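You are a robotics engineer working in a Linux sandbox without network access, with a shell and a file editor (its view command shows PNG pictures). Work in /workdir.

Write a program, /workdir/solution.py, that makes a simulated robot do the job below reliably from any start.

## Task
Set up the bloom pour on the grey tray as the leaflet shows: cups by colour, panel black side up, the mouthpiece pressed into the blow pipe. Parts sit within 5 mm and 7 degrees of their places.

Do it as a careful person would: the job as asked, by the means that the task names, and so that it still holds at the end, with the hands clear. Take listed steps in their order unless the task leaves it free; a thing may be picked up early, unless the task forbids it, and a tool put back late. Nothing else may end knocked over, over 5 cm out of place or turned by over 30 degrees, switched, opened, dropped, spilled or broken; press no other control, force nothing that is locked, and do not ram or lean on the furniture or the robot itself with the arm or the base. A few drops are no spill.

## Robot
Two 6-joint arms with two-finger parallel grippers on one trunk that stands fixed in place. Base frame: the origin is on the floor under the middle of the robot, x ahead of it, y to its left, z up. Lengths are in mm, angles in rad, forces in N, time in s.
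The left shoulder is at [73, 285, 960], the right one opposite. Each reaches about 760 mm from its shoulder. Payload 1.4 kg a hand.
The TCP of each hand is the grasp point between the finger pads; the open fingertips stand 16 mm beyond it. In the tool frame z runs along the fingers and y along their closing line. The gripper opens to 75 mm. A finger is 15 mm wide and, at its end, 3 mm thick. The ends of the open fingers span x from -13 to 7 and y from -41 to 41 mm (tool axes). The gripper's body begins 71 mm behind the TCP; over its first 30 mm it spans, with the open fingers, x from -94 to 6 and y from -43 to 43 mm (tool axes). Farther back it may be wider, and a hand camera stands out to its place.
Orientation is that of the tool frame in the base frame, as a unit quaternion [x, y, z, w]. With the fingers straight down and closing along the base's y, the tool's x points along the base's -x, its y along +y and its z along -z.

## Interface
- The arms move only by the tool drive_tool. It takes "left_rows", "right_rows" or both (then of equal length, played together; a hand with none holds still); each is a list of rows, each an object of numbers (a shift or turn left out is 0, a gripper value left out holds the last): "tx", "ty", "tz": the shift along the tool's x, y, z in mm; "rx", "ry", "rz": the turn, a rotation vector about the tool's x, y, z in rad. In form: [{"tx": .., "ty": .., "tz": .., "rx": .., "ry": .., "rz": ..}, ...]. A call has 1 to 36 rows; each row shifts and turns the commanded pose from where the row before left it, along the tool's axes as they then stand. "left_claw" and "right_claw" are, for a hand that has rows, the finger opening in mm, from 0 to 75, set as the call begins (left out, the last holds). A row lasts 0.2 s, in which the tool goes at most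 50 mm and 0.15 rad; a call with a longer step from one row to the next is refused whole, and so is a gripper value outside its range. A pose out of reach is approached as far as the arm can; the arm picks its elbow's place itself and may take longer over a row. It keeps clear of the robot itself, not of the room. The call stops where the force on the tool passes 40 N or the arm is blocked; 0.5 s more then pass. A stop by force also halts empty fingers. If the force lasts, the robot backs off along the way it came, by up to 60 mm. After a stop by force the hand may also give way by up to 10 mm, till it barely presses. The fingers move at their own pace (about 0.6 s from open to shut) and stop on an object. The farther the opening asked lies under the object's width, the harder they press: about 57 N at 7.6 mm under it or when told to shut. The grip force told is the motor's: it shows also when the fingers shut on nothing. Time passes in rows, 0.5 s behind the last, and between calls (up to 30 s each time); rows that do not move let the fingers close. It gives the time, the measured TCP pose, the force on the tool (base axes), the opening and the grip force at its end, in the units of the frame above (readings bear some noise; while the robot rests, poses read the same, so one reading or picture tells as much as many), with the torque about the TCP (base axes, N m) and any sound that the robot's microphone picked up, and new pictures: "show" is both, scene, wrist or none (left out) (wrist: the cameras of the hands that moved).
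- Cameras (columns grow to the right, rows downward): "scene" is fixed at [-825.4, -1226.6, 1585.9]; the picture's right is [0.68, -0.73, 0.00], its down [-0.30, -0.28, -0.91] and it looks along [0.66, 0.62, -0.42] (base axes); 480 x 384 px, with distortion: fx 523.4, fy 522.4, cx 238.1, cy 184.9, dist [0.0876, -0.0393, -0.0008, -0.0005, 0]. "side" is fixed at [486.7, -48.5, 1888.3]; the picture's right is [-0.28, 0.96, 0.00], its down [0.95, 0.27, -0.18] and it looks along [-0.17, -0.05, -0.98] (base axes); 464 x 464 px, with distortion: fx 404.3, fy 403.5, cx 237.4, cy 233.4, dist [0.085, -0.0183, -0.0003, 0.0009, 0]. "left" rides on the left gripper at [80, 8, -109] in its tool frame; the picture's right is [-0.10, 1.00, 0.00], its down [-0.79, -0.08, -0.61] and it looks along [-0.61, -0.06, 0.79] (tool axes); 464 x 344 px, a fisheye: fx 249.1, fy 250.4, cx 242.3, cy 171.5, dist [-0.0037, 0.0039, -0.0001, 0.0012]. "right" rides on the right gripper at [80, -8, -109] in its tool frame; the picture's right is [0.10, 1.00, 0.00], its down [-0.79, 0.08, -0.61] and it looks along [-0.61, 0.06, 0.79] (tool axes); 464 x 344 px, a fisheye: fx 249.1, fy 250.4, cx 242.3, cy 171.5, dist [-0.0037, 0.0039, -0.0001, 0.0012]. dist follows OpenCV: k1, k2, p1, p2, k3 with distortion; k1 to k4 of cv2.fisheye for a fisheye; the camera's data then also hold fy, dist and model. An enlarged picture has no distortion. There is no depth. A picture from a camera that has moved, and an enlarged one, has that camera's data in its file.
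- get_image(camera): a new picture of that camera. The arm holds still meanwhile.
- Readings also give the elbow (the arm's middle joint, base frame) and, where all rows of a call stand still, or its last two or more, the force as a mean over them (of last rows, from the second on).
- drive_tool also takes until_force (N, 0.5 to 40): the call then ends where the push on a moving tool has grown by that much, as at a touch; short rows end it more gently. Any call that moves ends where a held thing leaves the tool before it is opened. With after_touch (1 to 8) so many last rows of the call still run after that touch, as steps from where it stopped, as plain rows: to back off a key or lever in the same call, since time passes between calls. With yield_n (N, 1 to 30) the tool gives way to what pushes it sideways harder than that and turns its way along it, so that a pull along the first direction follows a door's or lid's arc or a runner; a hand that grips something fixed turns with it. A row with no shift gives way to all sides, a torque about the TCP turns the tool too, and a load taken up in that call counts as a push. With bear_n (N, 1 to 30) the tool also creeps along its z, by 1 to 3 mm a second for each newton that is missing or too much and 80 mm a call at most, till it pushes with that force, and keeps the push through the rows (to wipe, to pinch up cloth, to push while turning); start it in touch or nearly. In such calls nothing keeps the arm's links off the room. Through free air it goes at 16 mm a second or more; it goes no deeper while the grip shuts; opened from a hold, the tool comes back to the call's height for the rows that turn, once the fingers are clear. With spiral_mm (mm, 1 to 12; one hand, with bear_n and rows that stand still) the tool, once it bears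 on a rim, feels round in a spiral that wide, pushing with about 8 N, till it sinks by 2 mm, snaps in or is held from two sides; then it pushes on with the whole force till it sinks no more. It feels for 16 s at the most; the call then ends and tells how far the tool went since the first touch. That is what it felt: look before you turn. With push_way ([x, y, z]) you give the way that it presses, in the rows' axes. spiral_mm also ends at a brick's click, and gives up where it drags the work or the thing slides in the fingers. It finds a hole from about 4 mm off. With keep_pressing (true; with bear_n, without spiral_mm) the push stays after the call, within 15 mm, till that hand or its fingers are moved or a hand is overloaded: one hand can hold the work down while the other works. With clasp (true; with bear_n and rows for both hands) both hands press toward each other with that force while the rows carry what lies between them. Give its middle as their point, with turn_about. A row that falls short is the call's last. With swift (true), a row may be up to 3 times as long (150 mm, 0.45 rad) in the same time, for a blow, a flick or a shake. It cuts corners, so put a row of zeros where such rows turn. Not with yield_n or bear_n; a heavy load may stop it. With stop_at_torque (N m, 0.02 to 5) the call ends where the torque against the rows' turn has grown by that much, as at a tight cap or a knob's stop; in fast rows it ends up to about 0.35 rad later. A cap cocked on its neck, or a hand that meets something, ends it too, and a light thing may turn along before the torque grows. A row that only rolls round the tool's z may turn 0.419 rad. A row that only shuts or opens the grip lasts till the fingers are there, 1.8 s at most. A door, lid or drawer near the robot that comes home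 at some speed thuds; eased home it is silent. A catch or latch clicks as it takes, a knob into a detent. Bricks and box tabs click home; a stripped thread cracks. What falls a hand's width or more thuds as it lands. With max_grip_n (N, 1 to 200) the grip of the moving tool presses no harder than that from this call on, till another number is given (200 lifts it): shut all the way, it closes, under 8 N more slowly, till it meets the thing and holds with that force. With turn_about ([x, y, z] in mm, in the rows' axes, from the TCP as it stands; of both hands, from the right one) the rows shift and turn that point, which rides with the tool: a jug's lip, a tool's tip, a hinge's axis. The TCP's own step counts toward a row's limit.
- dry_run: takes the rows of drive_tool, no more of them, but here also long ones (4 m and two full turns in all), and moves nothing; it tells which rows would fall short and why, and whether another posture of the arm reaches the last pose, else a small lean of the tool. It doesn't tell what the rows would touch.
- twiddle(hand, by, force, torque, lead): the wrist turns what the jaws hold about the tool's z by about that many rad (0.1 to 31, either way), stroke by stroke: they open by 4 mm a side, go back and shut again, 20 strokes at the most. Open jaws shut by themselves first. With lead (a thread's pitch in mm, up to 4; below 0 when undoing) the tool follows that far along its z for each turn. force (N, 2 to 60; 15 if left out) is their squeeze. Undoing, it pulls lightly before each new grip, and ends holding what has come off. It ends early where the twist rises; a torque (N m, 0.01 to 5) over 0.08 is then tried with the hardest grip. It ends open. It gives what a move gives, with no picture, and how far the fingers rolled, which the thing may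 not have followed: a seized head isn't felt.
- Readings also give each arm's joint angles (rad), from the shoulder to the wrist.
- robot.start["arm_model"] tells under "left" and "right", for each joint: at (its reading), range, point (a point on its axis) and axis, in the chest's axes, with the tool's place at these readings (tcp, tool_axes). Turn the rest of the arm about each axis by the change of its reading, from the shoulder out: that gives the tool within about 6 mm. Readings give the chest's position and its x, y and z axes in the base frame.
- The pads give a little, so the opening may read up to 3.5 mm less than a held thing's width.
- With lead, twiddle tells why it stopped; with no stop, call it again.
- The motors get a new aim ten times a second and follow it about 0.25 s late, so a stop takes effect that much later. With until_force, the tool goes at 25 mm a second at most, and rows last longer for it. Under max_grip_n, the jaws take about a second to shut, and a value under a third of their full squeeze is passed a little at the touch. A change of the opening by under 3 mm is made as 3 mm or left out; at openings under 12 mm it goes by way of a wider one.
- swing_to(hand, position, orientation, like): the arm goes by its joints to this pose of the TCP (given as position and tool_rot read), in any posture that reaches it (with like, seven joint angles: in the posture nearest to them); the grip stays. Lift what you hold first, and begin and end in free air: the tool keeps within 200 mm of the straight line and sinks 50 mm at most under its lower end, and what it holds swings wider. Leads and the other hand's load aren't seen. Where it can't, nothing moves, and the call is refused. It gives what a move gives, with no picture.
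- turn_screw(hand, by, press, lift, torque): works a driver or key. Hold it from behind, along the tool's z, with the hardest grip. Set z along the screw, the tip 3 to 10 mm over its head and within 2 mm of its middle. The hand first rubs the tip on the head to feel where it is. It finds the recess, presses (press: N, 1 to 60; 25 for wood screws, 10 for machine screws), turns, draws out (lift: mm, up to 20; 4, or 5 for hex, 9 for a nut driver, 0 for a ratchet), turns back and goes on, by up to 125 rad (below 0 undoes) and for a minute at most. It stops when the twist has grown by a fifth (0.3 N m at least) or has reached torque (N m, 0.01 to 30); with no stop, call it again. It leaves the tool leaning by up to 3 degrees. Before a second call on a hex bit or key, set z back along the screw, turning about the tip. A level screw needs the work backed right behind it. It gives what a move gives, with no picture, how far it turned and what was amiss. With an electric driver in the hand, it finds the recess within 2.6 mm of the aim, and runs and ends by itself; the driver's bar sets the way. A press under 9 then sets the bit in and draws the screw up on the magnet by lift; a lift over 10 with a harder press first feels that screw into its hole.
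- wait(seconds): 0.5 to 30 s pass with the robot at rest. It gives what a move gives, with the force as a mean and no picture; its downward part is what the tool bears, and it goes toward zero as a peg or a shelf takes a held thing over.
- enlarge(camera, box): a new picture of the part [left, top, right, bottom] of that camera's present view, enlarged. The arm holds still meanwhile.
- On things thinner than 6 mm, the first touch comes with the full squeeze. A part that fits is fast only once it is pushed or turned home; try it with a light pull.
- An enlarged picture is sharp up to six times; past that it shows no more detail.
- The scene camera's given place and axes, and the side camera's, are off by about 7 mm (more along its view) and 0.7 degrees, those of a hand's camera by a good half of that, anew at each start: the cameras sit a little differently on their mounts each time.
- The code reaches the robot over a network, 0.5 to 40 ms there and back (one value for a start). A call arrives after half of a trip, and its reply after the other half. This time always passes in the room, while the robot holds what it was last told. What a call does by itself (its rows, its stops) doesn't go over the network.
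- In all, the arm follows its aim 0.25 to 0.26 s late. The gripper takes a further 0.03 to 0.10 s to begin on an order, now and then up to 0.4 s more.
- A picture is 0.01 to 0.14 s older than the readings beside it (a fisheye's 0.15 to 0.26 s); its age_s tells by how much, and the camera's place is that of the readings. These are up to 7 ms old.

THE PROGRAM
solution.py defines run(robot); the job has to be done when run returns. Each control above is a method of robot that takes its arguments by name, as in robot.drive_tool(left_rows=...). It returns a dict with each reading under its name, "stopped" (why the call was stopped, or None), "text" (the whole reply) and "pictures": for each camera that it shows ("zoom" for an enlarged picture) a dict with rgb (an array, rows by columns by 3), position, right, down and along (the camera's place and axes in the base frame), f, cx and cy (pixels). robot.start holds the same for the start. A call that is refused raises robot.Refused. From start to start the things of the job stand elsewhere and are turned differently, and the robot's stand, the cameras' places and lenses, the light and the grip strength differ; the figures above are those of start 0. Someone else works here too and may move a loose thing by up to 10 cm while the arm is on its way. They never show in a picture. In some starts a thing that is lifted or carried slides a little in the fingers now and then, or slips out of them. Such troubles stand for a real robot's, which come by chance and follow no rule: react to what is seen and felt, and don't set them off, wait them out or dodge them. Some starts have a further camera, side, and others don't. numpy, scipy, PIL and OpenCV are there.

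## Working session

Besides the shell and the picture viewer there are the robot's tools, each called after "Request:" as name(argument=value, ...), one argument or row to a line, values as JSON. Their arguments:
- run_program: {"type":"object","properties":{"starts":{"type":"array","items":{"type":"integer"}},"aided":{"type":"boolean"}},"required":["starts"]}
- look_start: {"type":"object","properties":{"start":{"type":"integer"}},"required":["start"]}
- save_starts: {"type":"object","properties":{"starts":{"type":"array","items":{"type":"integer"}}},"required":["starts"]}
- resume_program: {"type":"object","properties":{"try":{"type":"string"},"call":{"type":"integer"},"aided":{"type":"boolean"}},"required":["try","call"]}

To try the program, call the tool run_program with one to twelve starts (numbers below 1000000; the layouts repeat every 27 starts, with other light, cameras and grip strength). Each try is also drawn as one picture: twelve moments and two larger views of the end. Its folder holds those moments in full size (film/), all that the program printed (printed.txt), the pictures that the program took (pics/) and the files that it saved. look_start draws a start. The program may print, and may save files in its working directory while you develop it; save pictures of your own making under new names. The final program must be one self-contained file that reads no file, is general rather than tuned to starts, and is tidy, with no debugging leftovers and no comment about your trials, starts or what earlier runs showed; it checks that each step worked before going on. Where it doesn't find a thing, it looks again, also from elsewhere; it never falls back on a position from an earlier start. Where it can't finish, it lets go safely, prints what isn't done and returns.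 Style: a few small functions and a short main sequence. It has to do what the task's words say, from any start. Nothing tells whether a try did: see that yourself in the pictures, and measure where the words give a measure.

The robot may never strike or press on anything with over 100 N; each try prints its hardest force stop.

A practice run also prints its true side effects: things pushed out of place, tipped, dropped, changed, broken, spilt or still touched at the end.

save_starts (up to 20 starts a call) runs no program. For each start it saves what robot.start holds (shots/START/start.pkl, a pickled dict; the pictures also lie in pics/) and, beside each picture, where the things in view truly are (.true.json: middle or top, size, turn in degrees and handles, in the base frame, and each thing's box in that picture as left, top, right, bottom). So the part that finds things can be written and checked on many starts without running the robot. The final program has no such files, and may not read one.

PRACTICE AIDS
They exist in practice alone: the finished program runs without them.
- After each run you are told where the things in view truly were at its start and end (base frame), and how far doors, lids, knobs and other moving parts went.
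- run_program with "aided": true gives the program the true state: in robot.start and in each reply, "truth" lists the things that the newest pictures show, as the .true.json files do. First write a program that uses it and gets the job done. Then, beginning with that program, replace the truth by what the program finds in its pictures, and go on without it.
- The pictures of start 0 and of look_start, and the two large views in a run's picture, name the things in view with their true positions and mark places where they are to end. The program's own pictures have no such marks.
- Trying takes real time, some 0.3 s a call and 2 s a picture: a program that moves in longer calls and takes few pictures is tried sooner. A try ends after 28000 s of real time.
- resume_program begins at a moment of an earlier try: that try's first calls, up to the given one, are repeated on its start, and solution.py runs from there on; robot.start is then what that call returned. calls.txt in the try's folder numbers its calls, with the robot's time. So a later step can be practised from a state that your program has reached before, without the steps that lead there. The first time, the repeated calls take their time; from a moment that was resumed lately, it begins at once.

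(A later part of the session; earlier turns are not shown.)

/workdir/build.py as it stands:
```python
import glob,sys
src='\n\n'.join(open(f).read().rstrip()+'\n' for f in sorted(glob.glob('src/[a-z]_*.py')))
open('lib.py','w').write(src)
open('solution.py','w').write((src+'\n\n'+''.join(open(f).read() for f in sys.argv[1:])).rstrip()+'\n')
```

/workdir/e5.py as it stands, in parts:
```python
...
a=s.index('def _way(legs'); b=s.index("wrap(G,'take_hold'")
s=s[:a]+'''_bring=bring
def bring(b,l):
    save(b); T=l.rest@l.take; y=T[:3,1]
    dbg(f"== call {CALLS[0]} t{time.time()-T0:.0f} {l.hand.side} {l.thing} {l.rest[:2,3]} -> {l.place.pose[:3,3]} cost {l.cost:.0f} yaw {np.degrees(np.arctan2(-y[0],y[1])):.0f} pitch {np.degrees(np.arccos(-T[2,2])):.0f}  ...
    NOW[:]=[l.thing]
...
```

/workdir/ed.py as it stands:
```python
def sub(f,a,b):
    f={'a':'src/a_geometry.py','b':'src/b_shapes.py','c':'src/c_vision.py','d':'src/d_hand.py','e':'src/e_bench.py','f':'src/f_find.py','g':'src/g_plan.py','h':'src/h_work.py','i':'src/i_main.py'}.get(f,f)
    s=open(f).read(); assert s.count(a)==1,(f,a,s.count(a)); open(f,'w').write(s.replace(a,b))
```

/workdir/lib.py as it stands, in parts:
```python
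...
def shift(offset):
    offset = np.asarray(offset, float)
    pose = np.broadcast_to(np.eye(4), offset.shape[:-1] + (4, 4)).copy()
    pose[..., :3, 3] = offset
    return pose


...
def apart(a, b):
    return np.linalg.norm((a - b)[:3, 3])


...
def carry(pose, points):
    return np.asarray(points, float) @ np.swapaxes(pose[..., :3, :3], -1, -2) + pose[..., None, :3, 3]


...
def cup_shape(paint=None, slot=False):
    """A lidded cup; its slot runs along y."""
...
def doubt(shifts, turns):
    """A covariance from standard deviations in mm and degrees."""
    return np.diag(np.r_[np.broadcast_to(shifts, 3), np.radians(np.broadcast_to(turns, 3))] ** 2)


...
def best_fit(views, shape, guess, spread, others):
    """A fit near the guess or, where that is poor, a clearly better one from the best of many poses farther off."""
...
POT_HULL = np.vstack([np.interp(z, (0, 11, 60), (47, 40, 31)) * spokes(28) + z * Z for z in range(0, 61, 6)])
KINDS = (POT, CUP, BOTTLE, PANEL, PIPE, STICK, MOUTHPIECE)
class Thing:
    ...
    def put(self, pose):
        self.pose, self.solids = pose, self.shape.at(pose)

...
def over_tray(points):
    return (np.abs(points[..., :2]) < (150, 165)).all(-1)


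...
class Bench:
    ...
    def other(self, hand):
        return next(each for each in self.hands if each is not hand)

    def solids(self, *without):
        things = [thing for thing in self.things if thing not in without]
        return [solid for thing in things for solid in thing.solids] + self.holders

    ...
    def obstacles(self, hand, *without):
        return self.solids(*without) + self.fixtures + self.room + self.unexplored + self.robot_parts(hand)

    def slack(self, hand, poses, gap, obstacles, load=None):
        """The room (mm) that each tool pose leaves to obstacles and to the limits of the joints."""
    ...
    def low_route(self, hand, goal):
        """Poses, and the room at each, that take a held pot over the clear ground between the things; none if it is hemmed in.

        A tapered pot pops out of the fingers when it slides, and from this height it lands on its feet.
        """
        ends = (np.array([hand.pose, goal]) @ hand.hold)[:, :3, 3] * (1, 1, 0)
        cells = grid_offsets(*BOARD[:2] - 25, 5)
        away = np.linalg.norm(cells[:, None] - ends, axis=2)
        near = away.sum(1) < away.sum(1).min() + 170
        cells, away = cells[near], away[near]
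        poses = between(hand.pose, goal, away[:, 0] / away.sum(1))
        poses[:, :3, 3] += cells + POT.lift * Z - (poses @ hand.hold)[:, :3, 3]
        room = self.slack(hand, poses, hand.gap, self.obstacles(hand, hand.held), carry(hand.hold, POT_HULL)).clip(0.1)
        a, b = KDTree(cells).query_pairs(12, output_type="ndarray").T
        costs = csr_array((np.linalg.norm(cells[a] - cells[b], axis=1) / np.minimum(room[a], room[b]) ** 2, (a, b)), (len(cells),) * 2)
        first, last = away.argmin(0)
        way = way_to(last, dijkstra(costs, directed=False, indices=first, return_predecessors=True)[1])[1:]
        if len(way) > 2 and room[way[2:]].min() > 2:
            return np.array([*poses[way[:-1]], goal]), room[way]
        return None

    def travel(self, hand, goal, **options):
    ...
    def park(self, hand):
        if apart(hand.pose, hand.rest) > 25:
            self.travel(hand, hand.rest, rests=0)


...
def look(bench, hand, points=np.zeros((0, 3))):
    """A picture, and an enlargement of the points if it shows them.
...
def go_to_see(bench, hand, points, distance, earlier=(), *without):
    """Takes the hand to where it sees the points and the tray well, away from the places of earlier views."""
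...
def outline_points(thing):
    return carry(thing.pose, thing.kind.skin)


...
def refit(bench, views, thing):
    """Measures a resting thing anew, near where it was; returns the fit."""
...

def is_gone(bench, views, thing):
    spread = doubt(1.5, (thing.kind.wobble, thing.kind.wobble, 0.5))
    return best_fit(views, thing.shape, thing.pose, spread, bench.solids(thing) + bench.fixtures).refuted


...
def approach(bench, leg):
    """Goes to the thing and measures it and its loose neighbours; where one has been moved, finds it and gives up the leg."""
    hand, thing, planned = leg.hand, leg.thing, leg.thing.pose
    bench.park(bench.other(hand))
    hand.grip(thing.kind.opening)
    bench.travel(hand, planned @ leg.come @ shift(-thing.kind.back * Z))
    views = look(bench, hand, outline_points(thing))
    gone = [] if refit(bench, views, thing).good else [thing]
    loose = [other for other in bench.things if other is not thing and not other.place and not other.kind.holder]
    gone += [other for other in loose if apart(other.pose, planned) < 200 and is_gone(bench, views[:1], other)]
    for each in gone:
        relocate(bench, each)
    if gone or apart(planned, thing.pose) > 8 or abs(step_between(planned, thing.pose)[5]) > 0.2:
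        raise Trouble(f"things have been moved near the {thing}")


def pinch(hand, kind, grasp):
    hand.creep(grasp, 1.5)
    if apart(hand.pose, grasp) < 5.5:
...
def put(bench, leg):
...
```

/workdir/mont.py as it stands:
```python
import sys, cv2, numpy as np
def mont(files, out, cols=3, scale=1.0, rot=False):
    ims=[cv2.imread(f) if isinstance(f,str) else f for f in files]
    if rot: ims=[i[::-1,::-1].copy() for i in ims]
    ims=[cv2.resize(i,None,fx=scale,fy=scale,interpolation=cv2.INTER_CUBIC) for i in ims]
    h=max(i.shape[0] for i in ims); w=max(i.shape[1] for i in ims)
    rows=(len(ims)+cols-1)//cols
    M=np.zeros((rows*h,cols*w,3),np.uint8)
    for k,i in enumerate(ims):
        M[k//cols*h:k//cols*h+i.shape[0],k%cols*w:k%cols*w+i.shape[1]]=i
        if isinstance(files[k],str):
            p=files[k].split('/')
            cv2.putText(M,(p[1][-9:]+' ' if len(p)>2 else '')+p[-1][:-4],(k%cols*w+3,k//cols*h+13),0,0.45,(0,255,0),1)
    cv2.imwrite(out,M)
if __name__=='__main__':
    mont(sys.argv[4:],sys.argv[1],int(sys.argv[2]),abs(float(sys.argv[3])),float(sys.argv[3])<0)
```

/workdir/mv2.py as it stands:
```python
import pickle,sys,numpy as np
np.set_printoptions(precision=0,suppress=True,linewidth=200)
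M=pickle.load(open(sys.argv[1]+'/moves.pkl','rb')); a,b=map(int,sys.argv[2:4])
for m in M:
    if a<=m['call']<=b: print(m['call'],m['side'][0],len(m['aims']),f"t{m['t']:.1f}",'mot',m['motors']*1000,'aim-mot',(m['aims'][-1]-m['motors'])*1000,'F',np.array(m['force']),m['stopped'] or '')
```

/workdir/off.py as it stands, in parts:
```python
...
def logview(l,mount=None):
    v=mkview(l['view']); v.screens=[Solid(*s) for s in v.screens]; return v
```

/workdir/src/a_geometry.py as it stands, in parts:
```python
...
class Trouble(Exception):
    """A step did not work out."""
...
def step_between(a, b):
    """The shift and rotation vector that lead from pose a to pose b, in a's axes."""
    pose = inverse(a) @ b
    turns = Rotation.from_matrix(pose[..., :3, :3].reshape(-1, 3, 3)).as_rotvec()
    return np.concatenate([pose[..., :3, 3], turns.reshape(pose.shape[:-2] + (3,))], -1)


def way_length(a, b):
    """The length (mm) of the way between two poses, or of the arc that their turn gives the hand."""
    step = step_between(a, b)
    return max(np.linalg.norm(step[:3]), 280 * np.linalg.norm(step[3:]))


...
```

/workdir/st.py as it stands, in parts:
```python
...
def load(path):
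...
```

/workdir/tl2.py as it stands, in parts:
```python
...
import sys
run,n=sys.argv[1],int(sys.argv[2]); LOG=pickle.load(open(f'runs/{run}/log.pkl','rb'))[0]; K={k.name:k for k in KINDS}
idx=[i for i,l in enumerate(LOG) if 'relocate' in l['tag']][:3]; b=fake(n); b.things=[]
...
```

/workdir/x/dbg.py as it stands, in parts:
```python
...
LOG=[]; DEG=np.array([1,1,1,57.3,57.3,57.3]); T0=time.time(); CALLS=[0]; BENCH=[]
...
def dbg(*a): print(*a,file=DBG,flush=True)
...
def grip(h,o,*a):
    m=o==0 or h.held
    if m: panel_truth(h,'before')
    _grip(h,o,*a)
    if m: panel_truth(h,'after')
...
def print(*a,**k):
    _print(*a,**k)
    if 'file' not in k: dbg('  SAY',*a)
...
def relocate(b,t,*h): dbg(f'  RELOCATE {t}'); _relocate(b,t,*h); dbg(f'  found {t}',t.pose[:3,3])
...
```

View /workdir/v/a.png

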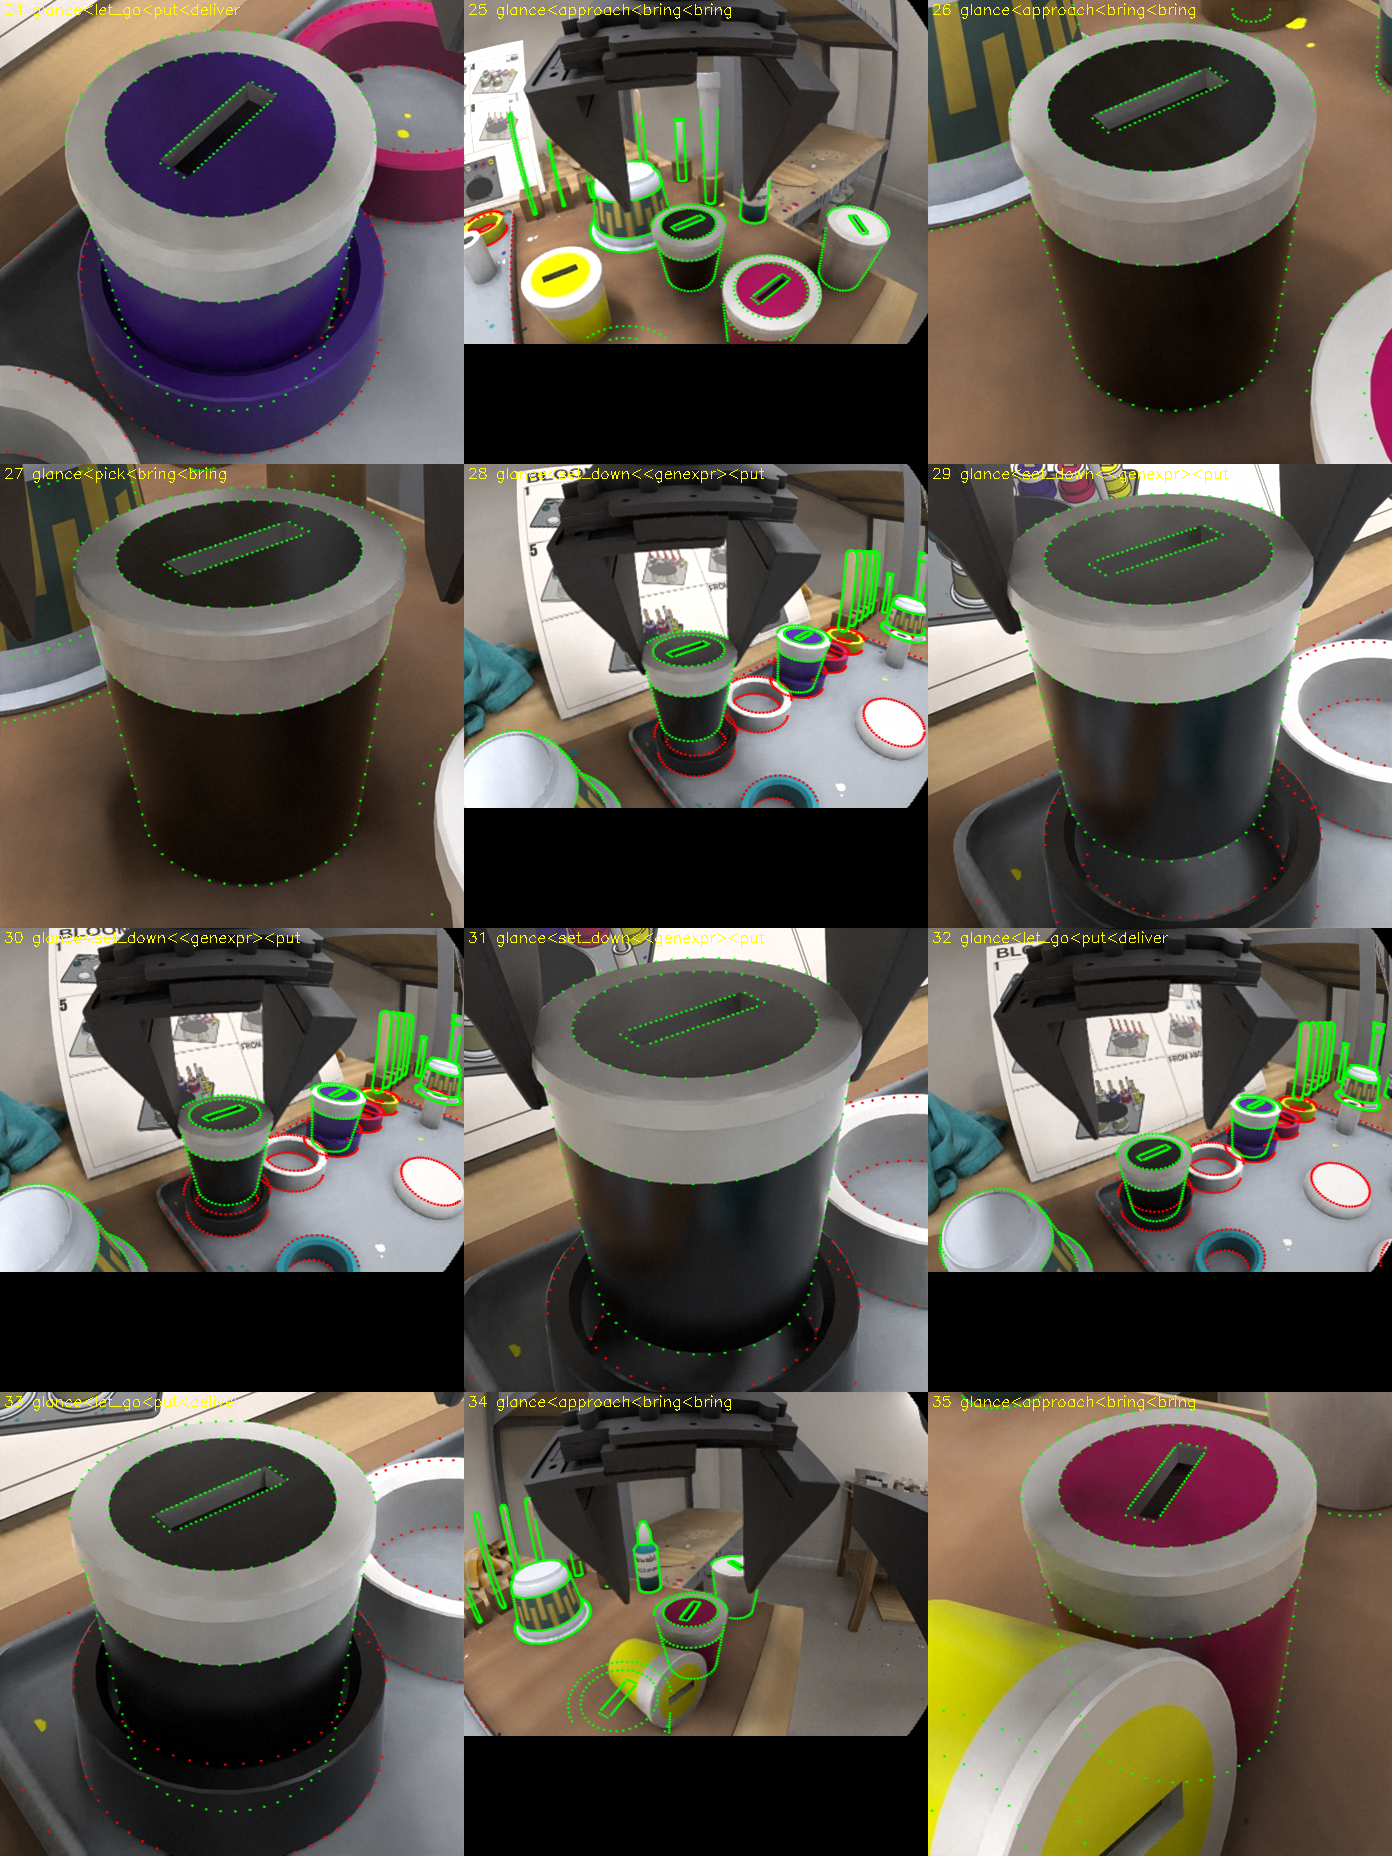

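```bash
cd /workdir && python -c "
import cv2,numpy as np
ims=[cv2.imread('runs/075_start41/film/'+n) for n in ('06_154s.png','07_183s.png','08_218s.png','09_276s.png')]
print(ims[0].shape)
ims=[cv2.resize(i,None,fx=1.4,fy=1.4,interpolation=cv2.INTER_CUBIC) for i in ims]
cv2.imwrite('v/a.png',np.vstack([np.hstack(ims[:2]),np.hstack(ims[2:])]))
"; python mv2.py runs/075_start41 200 212 | cut -c1-150; sed -n 171,172p runs/075_start41/calls.txt | cut -c1-300
```

```text
(400, 640, 3)
200 l 13 t244.0 mot [  -5. -440. 2032. 1145.  -26.   40.] aim-mot [-14.  -4. -27.  54. -22. -32.] F [-3.  0. -2.] 
201 l 2 t245.4 mot [  -5. -440. 2030. 1168.  -31.   28.] aim-mot [  0.   0.   2. -23.   5.  12.] F [1. 0. 1.] 
202 l 4 t246.5 mot [  -3. -440. 2030. 1164.  -31.   28.] aim-mot [ -2.   0.   2. -19.   5.  12.] F [-1. -0. -1.] 
203 l 21 t251.1 mot [-1042.   749.  1480.   457.   -14.    30.] aim-mot [ -3.  23. -24.  17.  13.  11.] F [-4.  6. -0.] 
206 l 18 t255.9 mot [ -28. -433. 2023. 1164.  -47.   -9.] aim-mot [ 20. -11. -19.  34.  25.  36.] F [-0.  0. -3.] 
207 r 16 t259.6 mot [ 403.  415. 1552. 1288. -265. 1215.] aim-mot [  5.  16. -21.   9. -14.  14.] F [-6. -3. -1.] 
209 r 10 t262.2 mot [ 846.  265. 1892.  946.  230. 1401.] aim-mot [  0. -22.   8.  -4.  12.  10.] F [4. 5. 0.] 
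211 r 24 t269.7 mot [  501.    63.  1967.   991.  -253. -1009.] aim-mot [ -3.   2. -23.  15.  -6.  -6.] F [-3.  0. -2.] 
171 218.1 s drive_tool
172 218.1 s get_image
```

View /workdir/v/a.png

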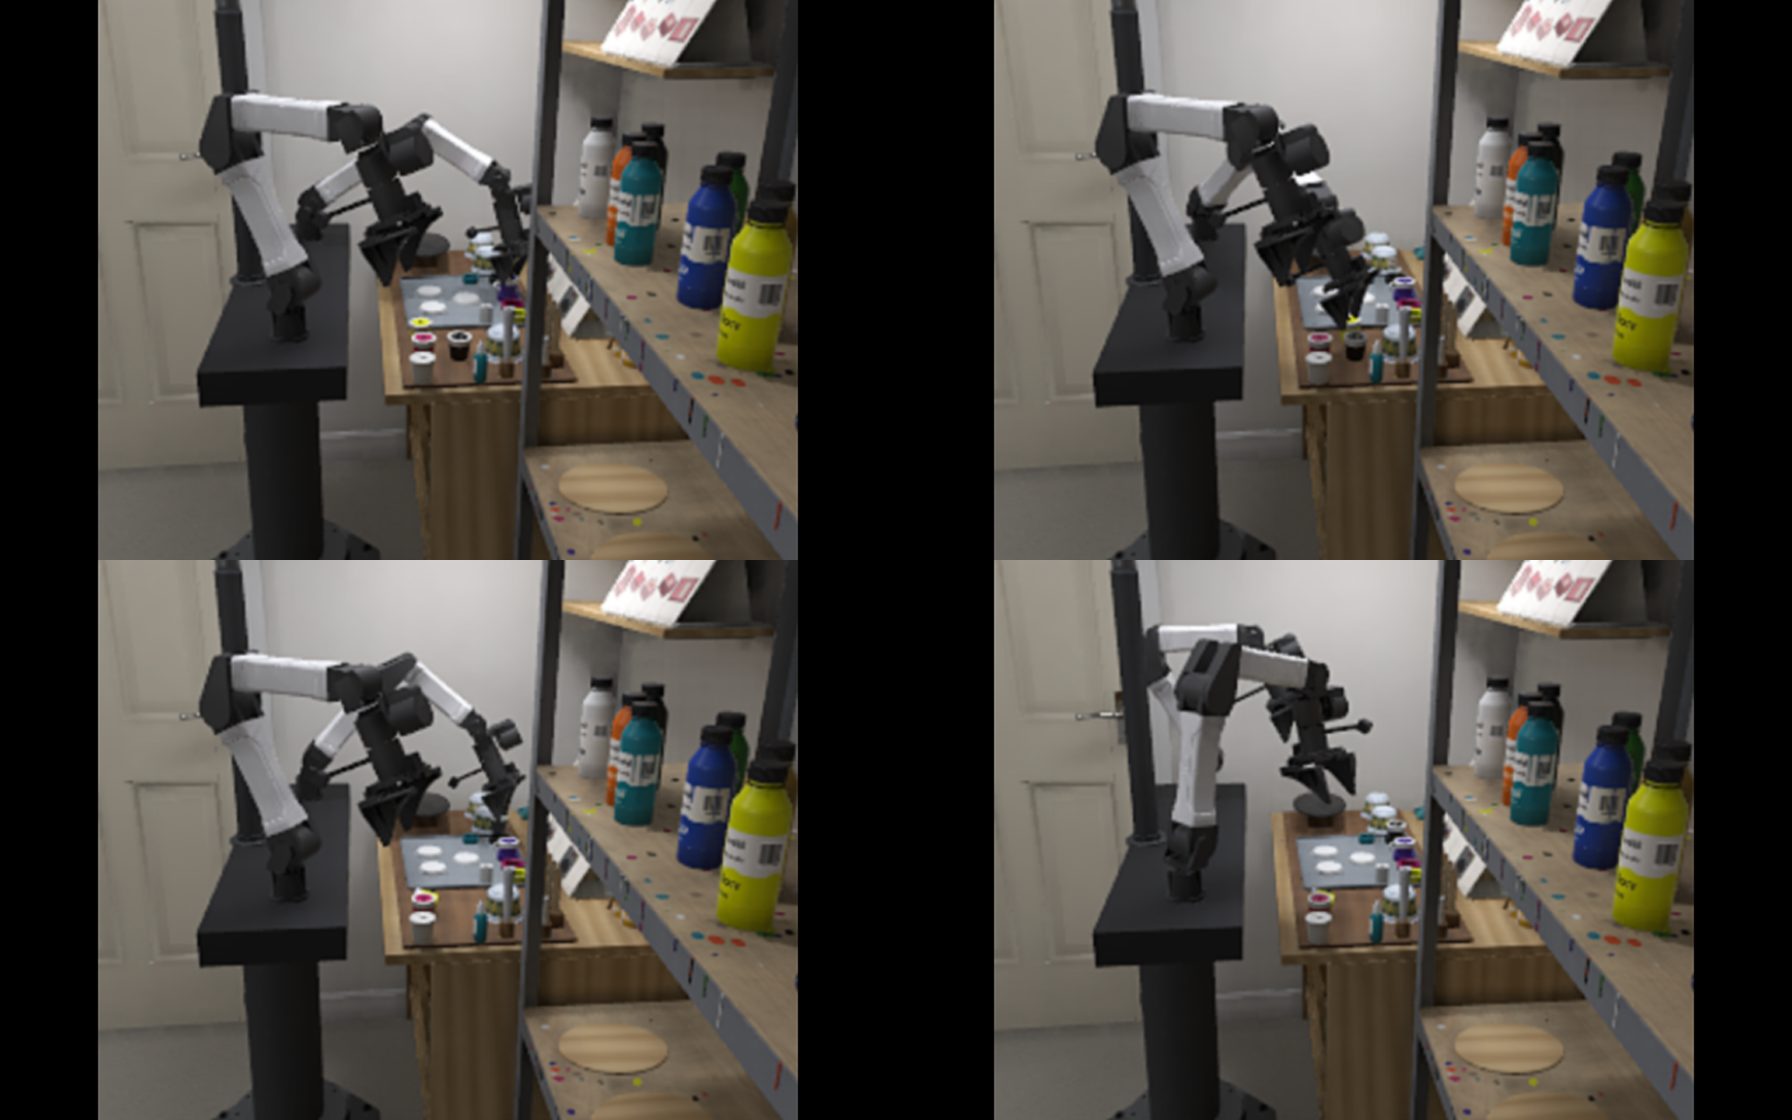

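```bash
cd /workdir && cat > mvd.py <<'E'
import glob,re
for f in sorted(glob.glob('runs/0[4-7]*/dbg.txt')):
    last=None; picked=False
    for l in open(f):
        if l.startswith('== call'): last=l.strip(); picked=False
        if 'took' in l: picked=True
        if 'RELOCATE' in l and last and not picked:
            print(f.split('/')[1], re.sub(r'\s+',' ',last)[3:70].split('->')[0], '|', l.strip()[9:])
E
python mvd.py | cut -c1-130 | tail -50; cat off.py | head -40; grep -n "def bottle_shape" -A12 src/b_shapes.py; grep -n "def cup_shape" -A18 src/b_shapes.py
```

```text
044_start2 call 565 t1145 left pot [101.9 241. ]  | pot
044_start4 call 162 t446 left black cup [ -50.3 -304.2]  | black cup
044_start4 call 858 t1777 right panel [-47.9 -4.3]  | white cup
047_start4 call 772 t1766 left stick [192.2 214.1]  | stick
047_start4 call 782 t1807 left stick [ 27.5 160.7]  | stick
047_start4 call 903 t2100 left stick [-201.8 63.4]  | stick
050_start0 call 34 t135 right purple cup [ -50.1 -225.2]  | purple cup
050_start13 call 87 t247 right yellow cup [-125.3 -225.3]  | yellow cup
050_start4 call 139 t329 left pink cup [-124.3 -304.5]  | pink cup
064_start13 call 34 t165 left pot [ 99.8 240.1]  | pot
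066_start14 call 659 t766 right pot [ 49.3 -294.3]  | pot
066_start14 call 671 t793 right pot [ 49.5 -294.9]  | pot
066_start14 call 683 t821 right pot [ 49.5 -294.9]  | pot
066_start14 call 695 t847 right pot [ 49.4 -294.9]  | pot
066_start14 call 705 t865 right pot [ 50.3 -294.6]  | pot
066_start14 call 717 t891 right pot [ 49.5 -295. ]  | pot
066_start14 call 729 t916 right pot [ 49.4 -295. ]  | pot
066_start14 call 741 t942 right pot [ 49.5 -295. ]  | pot
066_start14 call 753 t968 right pot [ 49.3 -295. ]  | pot
066_start14 call 765 t992 right pot [ 49.6 -294.9]  | pot
066_start14 call 773 t1000 right pot [ 49.5 -295. ]  | pot
066_start4 call 1737 t1768 right pipe [ 34.1 -390.5]  | pipe
074_start14 call 34 t170 left purple cup [ -50. -225.4]  | purple cup
074_start19 call 115 t288 right yellow cup [-125.4 -225.1]  | yellow cup
075_start33 call 586 t866 left pot [ 99.9 240.3]  | pot
075_start41 call 200 t428 left pink cup [-125. -304.9]  | yellow cup
import pickle,time,glob
from lib import *
from mont import mont
np.set_printoptions(precision=1,suppress=True,linewidth=200)
def mkview(d):
    v=View.__new__(View); v.screens=(); v.__dict__.update(d); v.images={}; return v
def draw(v,pts=None,k=1,col=(0,0,255),im=None,r=1):
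    if im is None: im=cv2.resize(v.rgb[...,::-1].copy(),None,fx=k,fy=k,interpolation=cv2.INTER_CUBIC)
    if pts is not None and len(pts):
        for q in (v.pixels(np.asarray(pts))+.5)*k-.5:
            if abs(q).max()<1e4: cv2.circle(im,(int(q[0]*8),int(q[1]*8)),int(8*r),col,-1,cv2.LINE_AA,3)
    return im
class FakeRobot:
    def __init__(s,n): s.start=pickle.load(open(f'shots/{n}/start.pkl','rb'))
DEG=np.array([1,1,1,57.3,57.3,57.3])

def logview(l,mount=None):
    v=mkview(l['view']); v.screens=[Solid(*s) for s in v.screens]; return v
182:def bottle_shape():
183-    shape = Shape().body(lathe((14, 0), (14, 52), (8, 59.5)), ANY)
184-    return shape.body(lathe((8, 59.5), (8, 72), (3, 84)), ANY)
185-
186-
187-def pot_shape():
188-    shape = Shape().body(lathe((47.2, 0.5), (47.2, 2)), LIGHT).body(lathe((42.3, 2), (42.3, 7), (39.6, 11)))
189-    shape.body(lathe((39.6, 11), (34.2, 45.6)), DARK).body(lathe((34.2, 45.6), (32.3, 53.5)), LIGHT)
190-    return shape.body(lathe((29.5, 53.5), (27.8, 60.3))).circle(28, 60, LIGHT, keep=far_side)
191-
192-
193-def panel_shape():
194-    return Shape().body(np.vstack([spokes(120) * (74.5, 109.5, 1) + z * Z for z in (1, 5)]), BLACK)
163:def cup_shape(paint=None, slot=False):
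164-    """A lidded cup; its slot runs along y."""
165-    shape = Shape().body(lathe((19.0, 0.4), (24.5, 46)), ANY).body(lathe((25.3, 46), (25.3, 50)))
166-    shape.circle(25.3, 50, LIGHT if paint is None else ANY, keep=far_side)
167-    top = Shape().circle(25.3, 50, LIGHT, keep=near_side) if paint is None else Shape()
168-    if paint not in (None, "white"):
169-        top.circle(18.9, 50, PAINTS[paint])
170-        shape.band(23.3, 36, PAINTS[paint])
171-    return shape.face(top.add(slot_shape()) if slot else top, 50)
172-
173-
174-def slot_shape():
175-    shape = Shape()
176-    for sign in (-1, 1):
177-        shape.line((2.9 * sign, -12, 50), (2.9 * sign, 12, 50), sign * X, ANY, 1.2)
178-        shape.line((-2.9, 12 * sign, 50), (2.9, 12 * sign, 50), sign * Y, ANY)
179-    return shape
180-
181-
```

```bash
cd /workdir && cat > nb.py <<'E'
from off import *
import sys
K={k.name:k for k in KINDS}
for run in sys.argv[1:]:
    try: LOG=pickle.load(open(f'runs/{run}/log.pkl','rb'))[0]
    except Exception as e: print(run,e); continue
    for i,l in enumerate(LOG):
        if not l or 'approach' not in l['tag'] or l['view'].get('fisheye') is None or l['view'].get('rgb') is None: continue
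        v=logview(l); th=[]
        for n,p,pose in l['things']:
            t=Thing(K[n],pose); t.paint=p
            if p: t.shape=cup_shape(p,True); t.put(pose)
            th.append(t)
        tcp=carry(v.pose,[[0,0,170]])[0]
        loose=[t for t in th if not t.kind.holder and not over_tray(t.pose[:3,3]) and apart(t.pose,v.pose*0+shift(tcp*(1,1,0)))<260]
        out=[]
        for t in loose:
            f=best_fit([v],t.shape,t.pose,doubt(1.5,(.3,.3,.5)),[s for o in th if o is not t for s in o.solids])
            out.append(f"{str(t)[:3]} {f.expected}/{f.share:.2f}")
        if out: print(run[-7:],i,' '.join(out))
E
python nb.py 075_start41 075_start33 075_start29 075_start37 074_start16 074_start19 2>&1 | cut -c1-140 | head -60; cat mk.sh; ls x
```

```text
start41 16 pot 226/0.91 pur 188/0.90 yel 184/0.95 bla 102/0.88 whi 109/1.00 pin 174/0.90 bot 0/0.00
start41 25 pot 181/0.91 yel 18/0.11 bla 190/0.83 whi 132/0.95 pin 159/0.93 bot 48/0.75
start41 34 pot 270/0.92 yel 158/0.19 whi 87/0.97 pin 191/0.79 bot 116/0.77
start33 16 pot 157/0.95 pur 187/0.90 bla 96/0.81 yel 179/0.96 whi 102/0.91 pin 171/0.90 bot 0/0.00
start33 25 pot 160/0.90 bla 177/0.94 yel 189/0.96 whi 27/0.93 pin 127/0.92 bot 88/0.80
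start33 30 pot 227/0.89 bla 83/0.83 yel 191/0.95 whi 108/0.95 pin 192/0.92 bot 0/0.00
start33 39 pot 269/0.91 bla 190/0.89 whi 100/0.88 pin 189/0.92 bot 84/0.79
start33 48 pot 0/0.00 whi 99/0.99 pin 143/0.90 bot 116/0.75
start33 57 pot 263/0.89 pin 192/0.86 bot 89/0.79
start33 66 pot 251/0.83 bot 114/0.66
start33 75 pot 312/0.06 pot 119/0.83
start33 79 pot 312/0.87 pot 196/0.88
start33 88 pot 312/0.81
start33 97 pot 264/0.74
start33 102 pot 311/0.80
start29 16 pot 99/0.91 pur 148/0.89 yel 174/0.93 bla 187/0.96 whi 102/0.96 pin 140/0.71 bot 77/0.77
start29 25 pot 172/0.92 pur 189/0.87 bla 146/0.94 whi 81/0.84 pin 191/0.93 bot 65/0.89
start29 34 pot 225/0.87 bla 193/0.93 whi 55/0.96 pin 182/0.93 bot 86/0.86
start29 43 pot 98/1.00 whi 125/0.94 pin 178/0.79 bot 11/0.91
start29 52 pot 0/0.00 pin 0/0.00
start29 61 pot 0/0.00 pin 148/0.95 bot 27/0.59
start29 70 pot 124/0.90 pin 184/0.86 bot 35/0.77
start29 79 pot 180/0.77 bot 114/0.78
start29 88 pot 312/0.85 pot 109/0.85
start29 97 pot 311/0.75
start29 106 pot 312/0.83
start37 16 pot 255/0.85 pur 185/0.73 yel 179/0.82 bla 164/0.78 whi 0/0.00 pin 9/1.00 bot 30/0.63
start37 25 pot 42/0.43 yel 156/0.78 bla 132/0.73 whi 130/0.83 pin 170/0.64 bot 0/0.00
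start37 34 pot 215/0.87 bla 190/0.83 whi 45/0.80 pin 179/0.76 bot 106/0.56
start37 43 pot 55/1.00 whi 85/0.88 pin 127/0.73 bot 18/0.78
start37 52 pot 181/0.93
start37 61 pot 8/1.00 pin 148/0.90 bot 0/0.00
start37 70 pot 135/0.77 pin 174/0.70 bot 118/0.71
start37 79 pot 212/0.75 bot 118/0.73
start37 88 pot 301/0.75 pot 21/1.00
start37 97 pot 321/0.66
start37 106 pot 269/0.80
start16 16 pot 181/0.92 pur 189/0.89 bla 139/0.85 yel 188/0.96 whi 96/0.98 pin 166/0.92 bot 35/0.94
start16 25 pot 206/0.89 bla 162/0.75 yel 193/0.90 whi 44/0.77 pin 147/0.78 bot 94/0.83
start16 34 pot 270/0.89 bla 187/0.89 whi 107/0.93 pin 191/0.88 bot 37/0.81
start16 39 pot 267/0.87 bla 194/0.91 whi 106/0.92 pin 193/0.82 bot 52/0.83
start16 48 pot 263/0.90 bla 194/0.73 whi 136/0.87 bot 76/0.84
start16 57 pot 121/0.99 whi 125/0.90 bot 31/0.90
start16 66 pot 103/1.00 whi 126/0.93 bot 0/0.00
start16 75 pot 220/0.87 bot 114/0.70
start16 84 pot 300/0.84 pot 143/0.90
start16 93 pot 310/0.77
start16 102 pot 284/0.80
start19 16 pot 142/0.94 yel 173/0.83 pur 177/0.68 bla 130/0.82 whi 89/0.84 pin 189/0.78 bot 0/0.00
start19 25 pot 49/0.98 yel 0/0.00 bla 34/0.71 whi 0/0.00 pin 0/0.00 bot 119/0.79
start19 28 pot 23/1.00 yel 11/1.00 bla 140/0.72 whi 12/1.00 pin 12/1.00 bot 118/0.76
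start19 37 pot 214/0.87 bla 163/0.80 whi 97/0.71 pin 167/0.86 bot 87/0.68
start19 46 pot 0/0.00 whi 122/0.93 pin 148/0.92 bot 0/0.00
start19 55 pot 24/1.00
start19 64 pot 21/1.00 whi 86/0.90 bot 104/0.60
start19 73 pot 225/0.89
start19 78 pot 228/0.94
start19 87 pot 270/0.91 bot 118/0.64
start19 96 pot 313/0.85 pot 130/0.95
start19 105 pot 312/0.74
#!/bin/bash
# mk.sh STATE|None "steps"
cd /workdir
S=$1; [ "$S" != None ] && S="'/workdir/runs/$1'"
sed -i "s#^STATE=.*#STATE=$S#; s#^STEPS=.*#STEPS=[$2]#" x/s2.py
python build.py x/dbg.py x/s2.py; date
common.py
dbg.py
e1.py
e2.py
g1.py
g2.py
s1.py
s10.py
s11.py
s12.py
s2.py
s3.py
s4.py
s5.py
s6.py
s7.py
s8.py
s9.py
```

```bash
cd /workdir && cp -r src bak/src_2300 && cat > e7.py <<'E'
from ed import sub
sub('f','''def is_gone(bench, views, thing):
    spread = doubt(1.5, (thing.kind.wobble, thing.kind.wobble, 0.5))
    return best_fit(views, thing.shape, thing.pose, spread, bench.solids(thing) + bench.fixtures).refuted
''','''def fit_in_place(bench, views, thing):
    spread = doubt(1.5, (thing.kind.wobble, thing.kind.wobble, 0.5))
    return best_fit(views, thing.shape, thing.pose, spread, bench.solids(thing) + bench.fixtures)


def is_gone(bench, views, thing):
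    return fit_in_place(bench, views, thing).refuted


def gone_things(bench, hand, view, things, more_looks):
    """Which of the things are no longer where they stood; the hand goes to look at those that the view does not show."""
    views = [view]
    while True:
        fits = {thing: fit_in_place(bench, views[-1:], thing) for thing in things}
        gone, things = [thing for thing in things if fits[thing].refuted], [thing for thing in things if not fits[thing].good]
        if gone or not things or len(views) > more_looks:
            return gone
        try:
            go_to_see(bench, hand, np.vstack([outline_points(thing) for thing in things]), 300, views, *things)
        except NoWay:
            return []
        views += look(bench, hand)
''')
sub('h','''    hand, thing, planned = leg.hand, leg.thing, leg.thing.pose
    bench.park(bench.other(hand))
    hand.grip(thing.kind.opening)
    bench.travel(hand, planned @ leg.come @ shift(-thing.kind.back * Z))
    views = look(bench, hand, outline_points(thing))
    gone = [] if refit(bench, views, thing).good else [thing]
    loose = [other for other in bench.things if other is not thing and not other.place and not other.kind.holder]
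    gone += [other for other in loose if apart(other.pose, planned) < 200 and is_gone(bench, views[:1], other)]
    for each in gone:
        relocate(bench, each)
    if gone or apart(planned, thing.pose) > 8 or abs(step_between(planned, thing.pose)[5]) > 0.2:
        raise Trouble(f"things have been moved near the {thing}")
''','''    hand, thing, planned = leg.hand, leg.thing, leg.thing.pose
    loose = [other for other in bench.things if other is not thing and not other.place and not other.kind.holder]
    near = [other for other in loose if apart(other.pose, planned) < 230]
    bench.park(bench.other(hand))
    hand.grip(thing.kind.opening)
    for more_looks in (2, 0):
        bench.travel(hand, planned @ leg.come @ shift(-thing.kind.back * Z))
        views = look(bench, hand, outline_points(thing))
        gone = gone_things(bench, hand, views[0], near, more_looks) if refit(bench, views, thing).good else [thing]
        for each in gone:
            relocate(bench, each)
        if gone or apart(planned, thing.pose) > 8 or abs(step_between(planned, thing.pose)[5]) > 0.2:
            raise Trouble(f"things have been moved near the {thing}")
        if way_length(views[0].pose, hand.camera) < 5:
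            return
''')
sub('e','''        room = self.slack(hand, poses, hand.gap, self.obstacles(hand, hand.held), carry(hand.hold, POT_HULL)).clip(0.1)
''','''        obstacles, hull = self.obstacles(hand, hand.held), carry(hand.hold, POT_HULL)
        room = np.concatenate([self.slack(hand, part, hand.gap, obstacles, hull) for part in np.array_split(poses, 12)]).clip(0.1)
''')
E
python e7.py; grep -n "class NoWay\|class Trouble\|class Lost" -A2 src/*.py; grep -n "def way_length" -A5 src/a_geometry.py; grep -n "def apart" -A3 src/a_geometry.py; cat x/s2.py; sed -n 1,200p x/dbg.py | cut -c1-200
```

```text
src/a_geometry.py:21:class Trouble(Exception):
src/a_geometry.py-22-    """A step did not work out."""
src/a_geometry.py-23-
--
src/a_geometry.py:25:class NoWay(Trouble):
src/a_geometry.py-26-    """An arm cannot get there."""
src/a_geometry.py-27-
--
src/a_geometry.py:29:class Lost(Exception):
src/a_geometry.py-30-    """A part is out of the robot's power."""
src/a_geometry.py-31-
74:def way_length(a, b):
75-    """The length (mm) of the way between two poses, or of the arc that their turn gives the hand."""
76-    step = step_between(a, b)
77-    return max(np.linalg.norm(step[:3]), 280 * np.linalg.norm(step[3:]))
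78-
79-
80:def apart(a, b):
81-    return np.linalg.norm((a - b)[:3, 3])
82-
83-
STATE=None
STEPS=[]
_run=run
def final_truth(robot):
    if 'truth' not in robot.start or not BENCH: return
    seen={}
    for cam in ('scene','side','left','right'):
            for t in robot.get_image(camera=cam)['truth']: seen[t['name'],tuple(t['centre'])]=t
    hh=BENCH[0].hands[1]; o=np.r_[np.round((np.array([47.7,73.1])-hh.errors[PLACE][:2])/50)*50+(342.3,-3.1),729]
    spots=dict(cup=list(RINGS.values()),stick=list(RINGS.values()),bottle=[BOTTLE_RING],pot=DISCS,panel=[PANEL_PLACE],pipe=[SOCKET])
    for k,S in spots.items():
        out=[]
        for t in seen.values():
            if k in t['name']:
                d=(np.array(t['centre'])-o-S)[:,:2]; d=d[np.linalg.norm(d,axis=1).argmin()]
                out.append(f"({d[0]:.1f},{d[1]:.1f}|{t.get('yaw',0):.0f}|{t.get('tilt',0)})")
        dbg('  END',k,*out)
def run(robot):
    try:
        if not STATE: START.append(robot.start); _run(Counted(robot))
        else:
            bench=make_bench(robot,STATE)
            for k in STEPS: fill(bench,*leaflet_steps(bench)[k])
            if 6 in STEPS: inspect(bench); print(not_done(bench))
    except Exception: traceback.print_exc(limit=-3)
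    finally: final_truth(robot); dump(); print('real',round(time.time()-T0),'cpu',round(time.process_time()),'rss',__import__('resource').getrusage(0).ru_maxrss//1024)
import pickle, time, sys, traceback
np.set_printoptions(precision=1, suppress=True, linewidth=200)
LOG=[]; DEG=np.array([1,1,1,57.3,57.3,57.3]); T0=time.time(); CALLS=[0]; BENCH=[]
def P(x,y,z,yaw=0,pitch=0): return shift((x,y,z))@pointing(np.radians(yaw),np.radians(pitch))
TRUTH=[]; TIMES={}; DBG=open('dbg.txt','w')
def dbg(*a): print(*a,file=DBG,flush=True)
class Counted:
    def __init__(s,r): s.r=r; s.start=r.start; s.Refused=r.Refused
    def __getattr__(s,n):
        def f(**k):
            t=time.time()
            try: a=getattr(s.r,n)(**k); CALLS[0]+=1; TIMES[n]=TIMES.get(n,0)+np.array([1,time.time()-t])
            except s.Refused as e: CALLS[0]+=1; dbg('   REFUSED',CALLS[0],n,str(e)[:200]); raise
            if 'truth' in a and n in('get_image','enlarge'): TRUTH[:]=a['truth']
            if a.get('stopped'): dbg('   STOP',CALLS[0],a['stopped'])
            if 'out of reach' in a.get('text',''): dbg('   REACH',CALLS[0],a['text'][a['text'].find('out of reach'):][:160])
            if n in('drive_tool','swing_to'):
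                for line in a['text'].split('\n'):
                    if line and not line.startswith(('left_','right_','time_s','chest','stopped','left joints allow','right joints allow','stops so far')) and 'out of reach' not in line: dbg('   TEXT'
            return a
        return f
def wrap(owner,name,after):
    old=getattr(owner,name) if not isinstance(owner,dict) else owner[name]
    def new(*a,**k):
        r=old(*a,**k); after(r,*a,**k); return r
    new.__name__=name
    if isinstance(owner,dict): owner[name]=new
    else: setattr(owner,name,new)
def _pic(v,self,around=None):
    f=sys._getframe(1); names=[]
    while f and len(names)<4:
        if f.f_code.co_name not in('new','look','<listcomp>'): names.append(f.f_code.co_name)
        f=f.f_back
    LOG.append(dict(tag='<'.join(names),side=self.side,v=v,tool=self.pose,angles=self.angles,gap=self.gap,mount=self.mount,held=str(self.held),hold=self.hold,t=self.reply['time_s'],call=CALLS[0],thing
    if len(LOG)>16: freeze(LOG[-17])
def freeze(l):
    if 'v' in l: l['view']={k:x for k,x in l.pop('v').__dict__.items() if k!='images'}; l['view']['screens']=[(s.corners.astype('f4'),s.planes.astype('f4')) for s in l['view']['screens']]
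def snap(): return [(t.kind.name,t.paint,t.pose) for t in BENCH[0].things] if BENCH else []
def resnap():
    for l in LOG[-2:]:
        if l['t']==LOG[-1]['t']: l['things']=snap()
wrap(Hand,'picture',_pic)
wrap(Bench,'__init__',lambda r,self,*a: BENCH.append(self))
def fs(f): return f'{f.seen}/{f.share:.2f}'
wrap(Hand,'calibrate',lambda f,self,*a: f.expected and dbg(f'  #{len(LOG)-1} cal{"" if a[3] is FIT_NOISE else 2} {self.side[0]} {fs(f)}',f.step*DEG))
_creep=Hand.creep
def creep(self,goal,tol=3.0,point=np.zeros(3),*a):
    c=CALLS[0]; start=self.pose; TR.clear(); r=_creep(self,goal,tol,point,*a)
    p0,p1=carry(start,[point])[0],carry(goal,[point])[0]; u=unit(p1-p0); d=np.array([carry(T,[point])[0]-p0 for T in TR]); w=np.linalg.norm(d-np.outer(d@u,u),axis=1).max() if len(TR) else 0
    dbg(f'  creep {np.linalg.norm(p1-p0):.0f}mm n{CALLS[0]-c}','' if r else 'FAIL',carry(self.pose,[point])[0]-p1,f'w{w:.1f} f{np.linalg.norm(self.reply[self.side+"_force"]):.0f}',f'g{self.gap}/{self.
Hand.creep=creep; TR=[]
wrap(Hand,'nudge',lambda r,self,*a,**k: TR.append(self.pose))
wrap(Hand,'grip',lambda r,self,o,*a: dbg(f"  grip {o:.0f} -> {self.gap:.1f} {self.reply[self.side+'_grasp_force']:.1f}N z {self.pose[2,3]:.1f}"))
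MOVES=[]
def _fr(r,self,aims): MOVES.append(dict(side=self.side,aims=aims,motors=self.motor_angles(),held=str(self.held),t=self.reply['time_s'],force=self.reply[self.side+'_force'],gap=self.gap,squeeze=self.sq
wrap(Hand,'follow_readings',_fr)
G=globals()
def terr(t):
    h=BENCH[0].hands[1]; d=np.round((np.array([47.7,73.1])-h.errors[PLACE][:2])/50)*50; o=np.r_[d+(342.3,-3.1),729]
    mid={'cup':25,'bottle':42,'pot':30,'panel':3,'stick':65,'pipe':73}.get(t.kind.name)
    c=[x for x in TRUTH if t.kind.name in x['name'] and (not t.paint or t.paint in x['name'])]
    if not c or mid is None: return ''
    p=carry(t.pose,[mid*Z])[0]+o; x=min(c,key=lambda x:np.linalg.norm(p-x['centre'])); return 'ERR'+str(p-x['centre'])
wrap(G,'refit',lambda f,b,v,t: (dbg(f'  #{len(LOG)-1} refit {t} {fs(f)}',f.step*DEG,'->',t.pose[:3,3],f'yaw {np.degrees(heading(t.pose)):.0f} lean {np.degrees(lean(t.pose)):.1f}',terr(t)),resnap()))
wrap(G,'measure_hold',lambda f,b,v,h: (dbg(f'  #{len(LOG)-1} hold {fs(f)}',f.step*DEG,terr(h.held)),resnap()))
_bring=bring
def bring(b,l):
    save(b); T=l.rest@l.take; y=T[:3,1]
    dbg(f"== call {CALLS[0]} t{time.time()-T0:.0f} {l.hand.side} {l.thing} {l.rest[:2,3]} -> {l.place.pose[:3,3]} cost {l.cost:.0f} yaw {np.degrees(np.arctan2(-y[0],y[1])):.0f} pitch {np.degrees(np.ar
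    NOW[:]=[l.thing]
    return _bring(b,l)
NOW=[]
def panel_truth(h,tag):
    if not(NOW and NOW[0].kind is PANEL and 'truth' in h.robot.start): return
    T=h.robot.get_image(camera='scene')['truth']; hh=BENCH[0].hands[1]; o=np.r_[np.round((np.array([47.7,73.1])-hh.errors[PLACE][:2])/50)*50+(342.3,-3.1),729]
    dbg('  TRUE',tag,[(np.round(np.array(t['centre'])-o,1).tolist(),t.get('yaw')) for t in T if 'panel' in t['name'] or 'pot' in t['name'] and tag!='x'],'belief',carry(h.pose@h.hold if h.held else NOW
_grip=Hand.grip
def grip(h,o,*a):
    m=o==0 or h.held
    if m: panel_truth(h,'before')
    _grip(h,o,*a)
    if m: panel_truth(h,'after')
Hand.grip=grip
wrap(G,'let_go',lambda r,b,h,*a: panel_truth(h,'away'))
_print=print
def print(*a,**k):
    _print(*a,**k)
    if 'file' not in k: dbg('  SAY',*a)
for _n in ('pinch','wedge'): wrap(G,_n,lambda r,h,*a: dbg(f'  took {h.gap} {h.squeeze}N z {h.pose[2,3]:.0f}'))
wrap(G,'put',lambda r,b,l: dbg(f'  PUT {l.thing} misfit',np.round(misfit(l.thing,l.place),1)))
_relocate=relocate
def relocate(b,t,*h): dbg(f'  RELOCATE {t}'); _relocate(b,t,*h); dbg(f'  found {t}',t.pose[:3,3])
HAND_KEYS=('errors','covariance','leads','aim','angles','mount')
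def save(b):
    st=dict(hands=[{k:getattr(h,k) for k in HAND_KEYS} for h in b.hands],things=[(t.kind.name,t.paint,t.pose,t.place and (b.things.index(t.place.base) if t.place.base else -1)) for t in b.things],
            holders=[(s.corners,s.planes) for s in b.holders],homes={k.name:v for k,v in b.homes.items()},replies=[{k:v for k,v in h.reply.items() if k!='pictures'} for h in b.hands],start=START[0],ca
    pickle.dump(st,open(f'state{CALLS[0]}.pkl','wb'))
START=[]
def make_bench(robot,state=None):
    robot=Counted(robot)
    if state: st=pickle.load(open(state,'rb')); robot.start=st['start']; CALLS[0]=st['calls']
    START.append(robot.start)
    b=Bench([Hand(robot,s) for s in ('left','right')])
    if state:
        for h,d,r in zip(b.hands,st['hands'],st['replies']): h.__dict__.update(d); h.reply=r
        for n,p,pose,placed_ in st['things']:
            t=Thing([k for k in KINDS if k.name==n][0],pose); t.paint=p; t.place=None if placed_ is None or placed_ is False else Place(pose)
            if p: t.shape=cup_shape(p,True)
            b.things.append(t)
        for t in b.all(STICK):
            for c in b.all(CUP):
                if t.place and np.linalg.norm((t.pose-c.pose)[:2,3])<15: t.place.base=c; t.place.offset=inverse(c.pose)@t.pose
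        b.holders=[Solid(*s) for s in st['holders']]; b.homes={k:st.get('homes',{'stick':st.get('stick_holders')}).get(k.name,[]) for k in KINDS}; b.unexplored=[]
    return b
def dump():
    for l in LOG:
        freeze(l)
    pickle.dump((LOG,[(h.errors,h.leads) for h in BENCH[0].hands]),open('log.pkl','wb')); pickle.dump(MOVES,open('moves.pkl','wb'))
```

```bash
cd /workdir && ./mk.sh 075_start41/state122.pkl 0
```

```text
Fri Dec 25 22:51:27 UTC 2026
```

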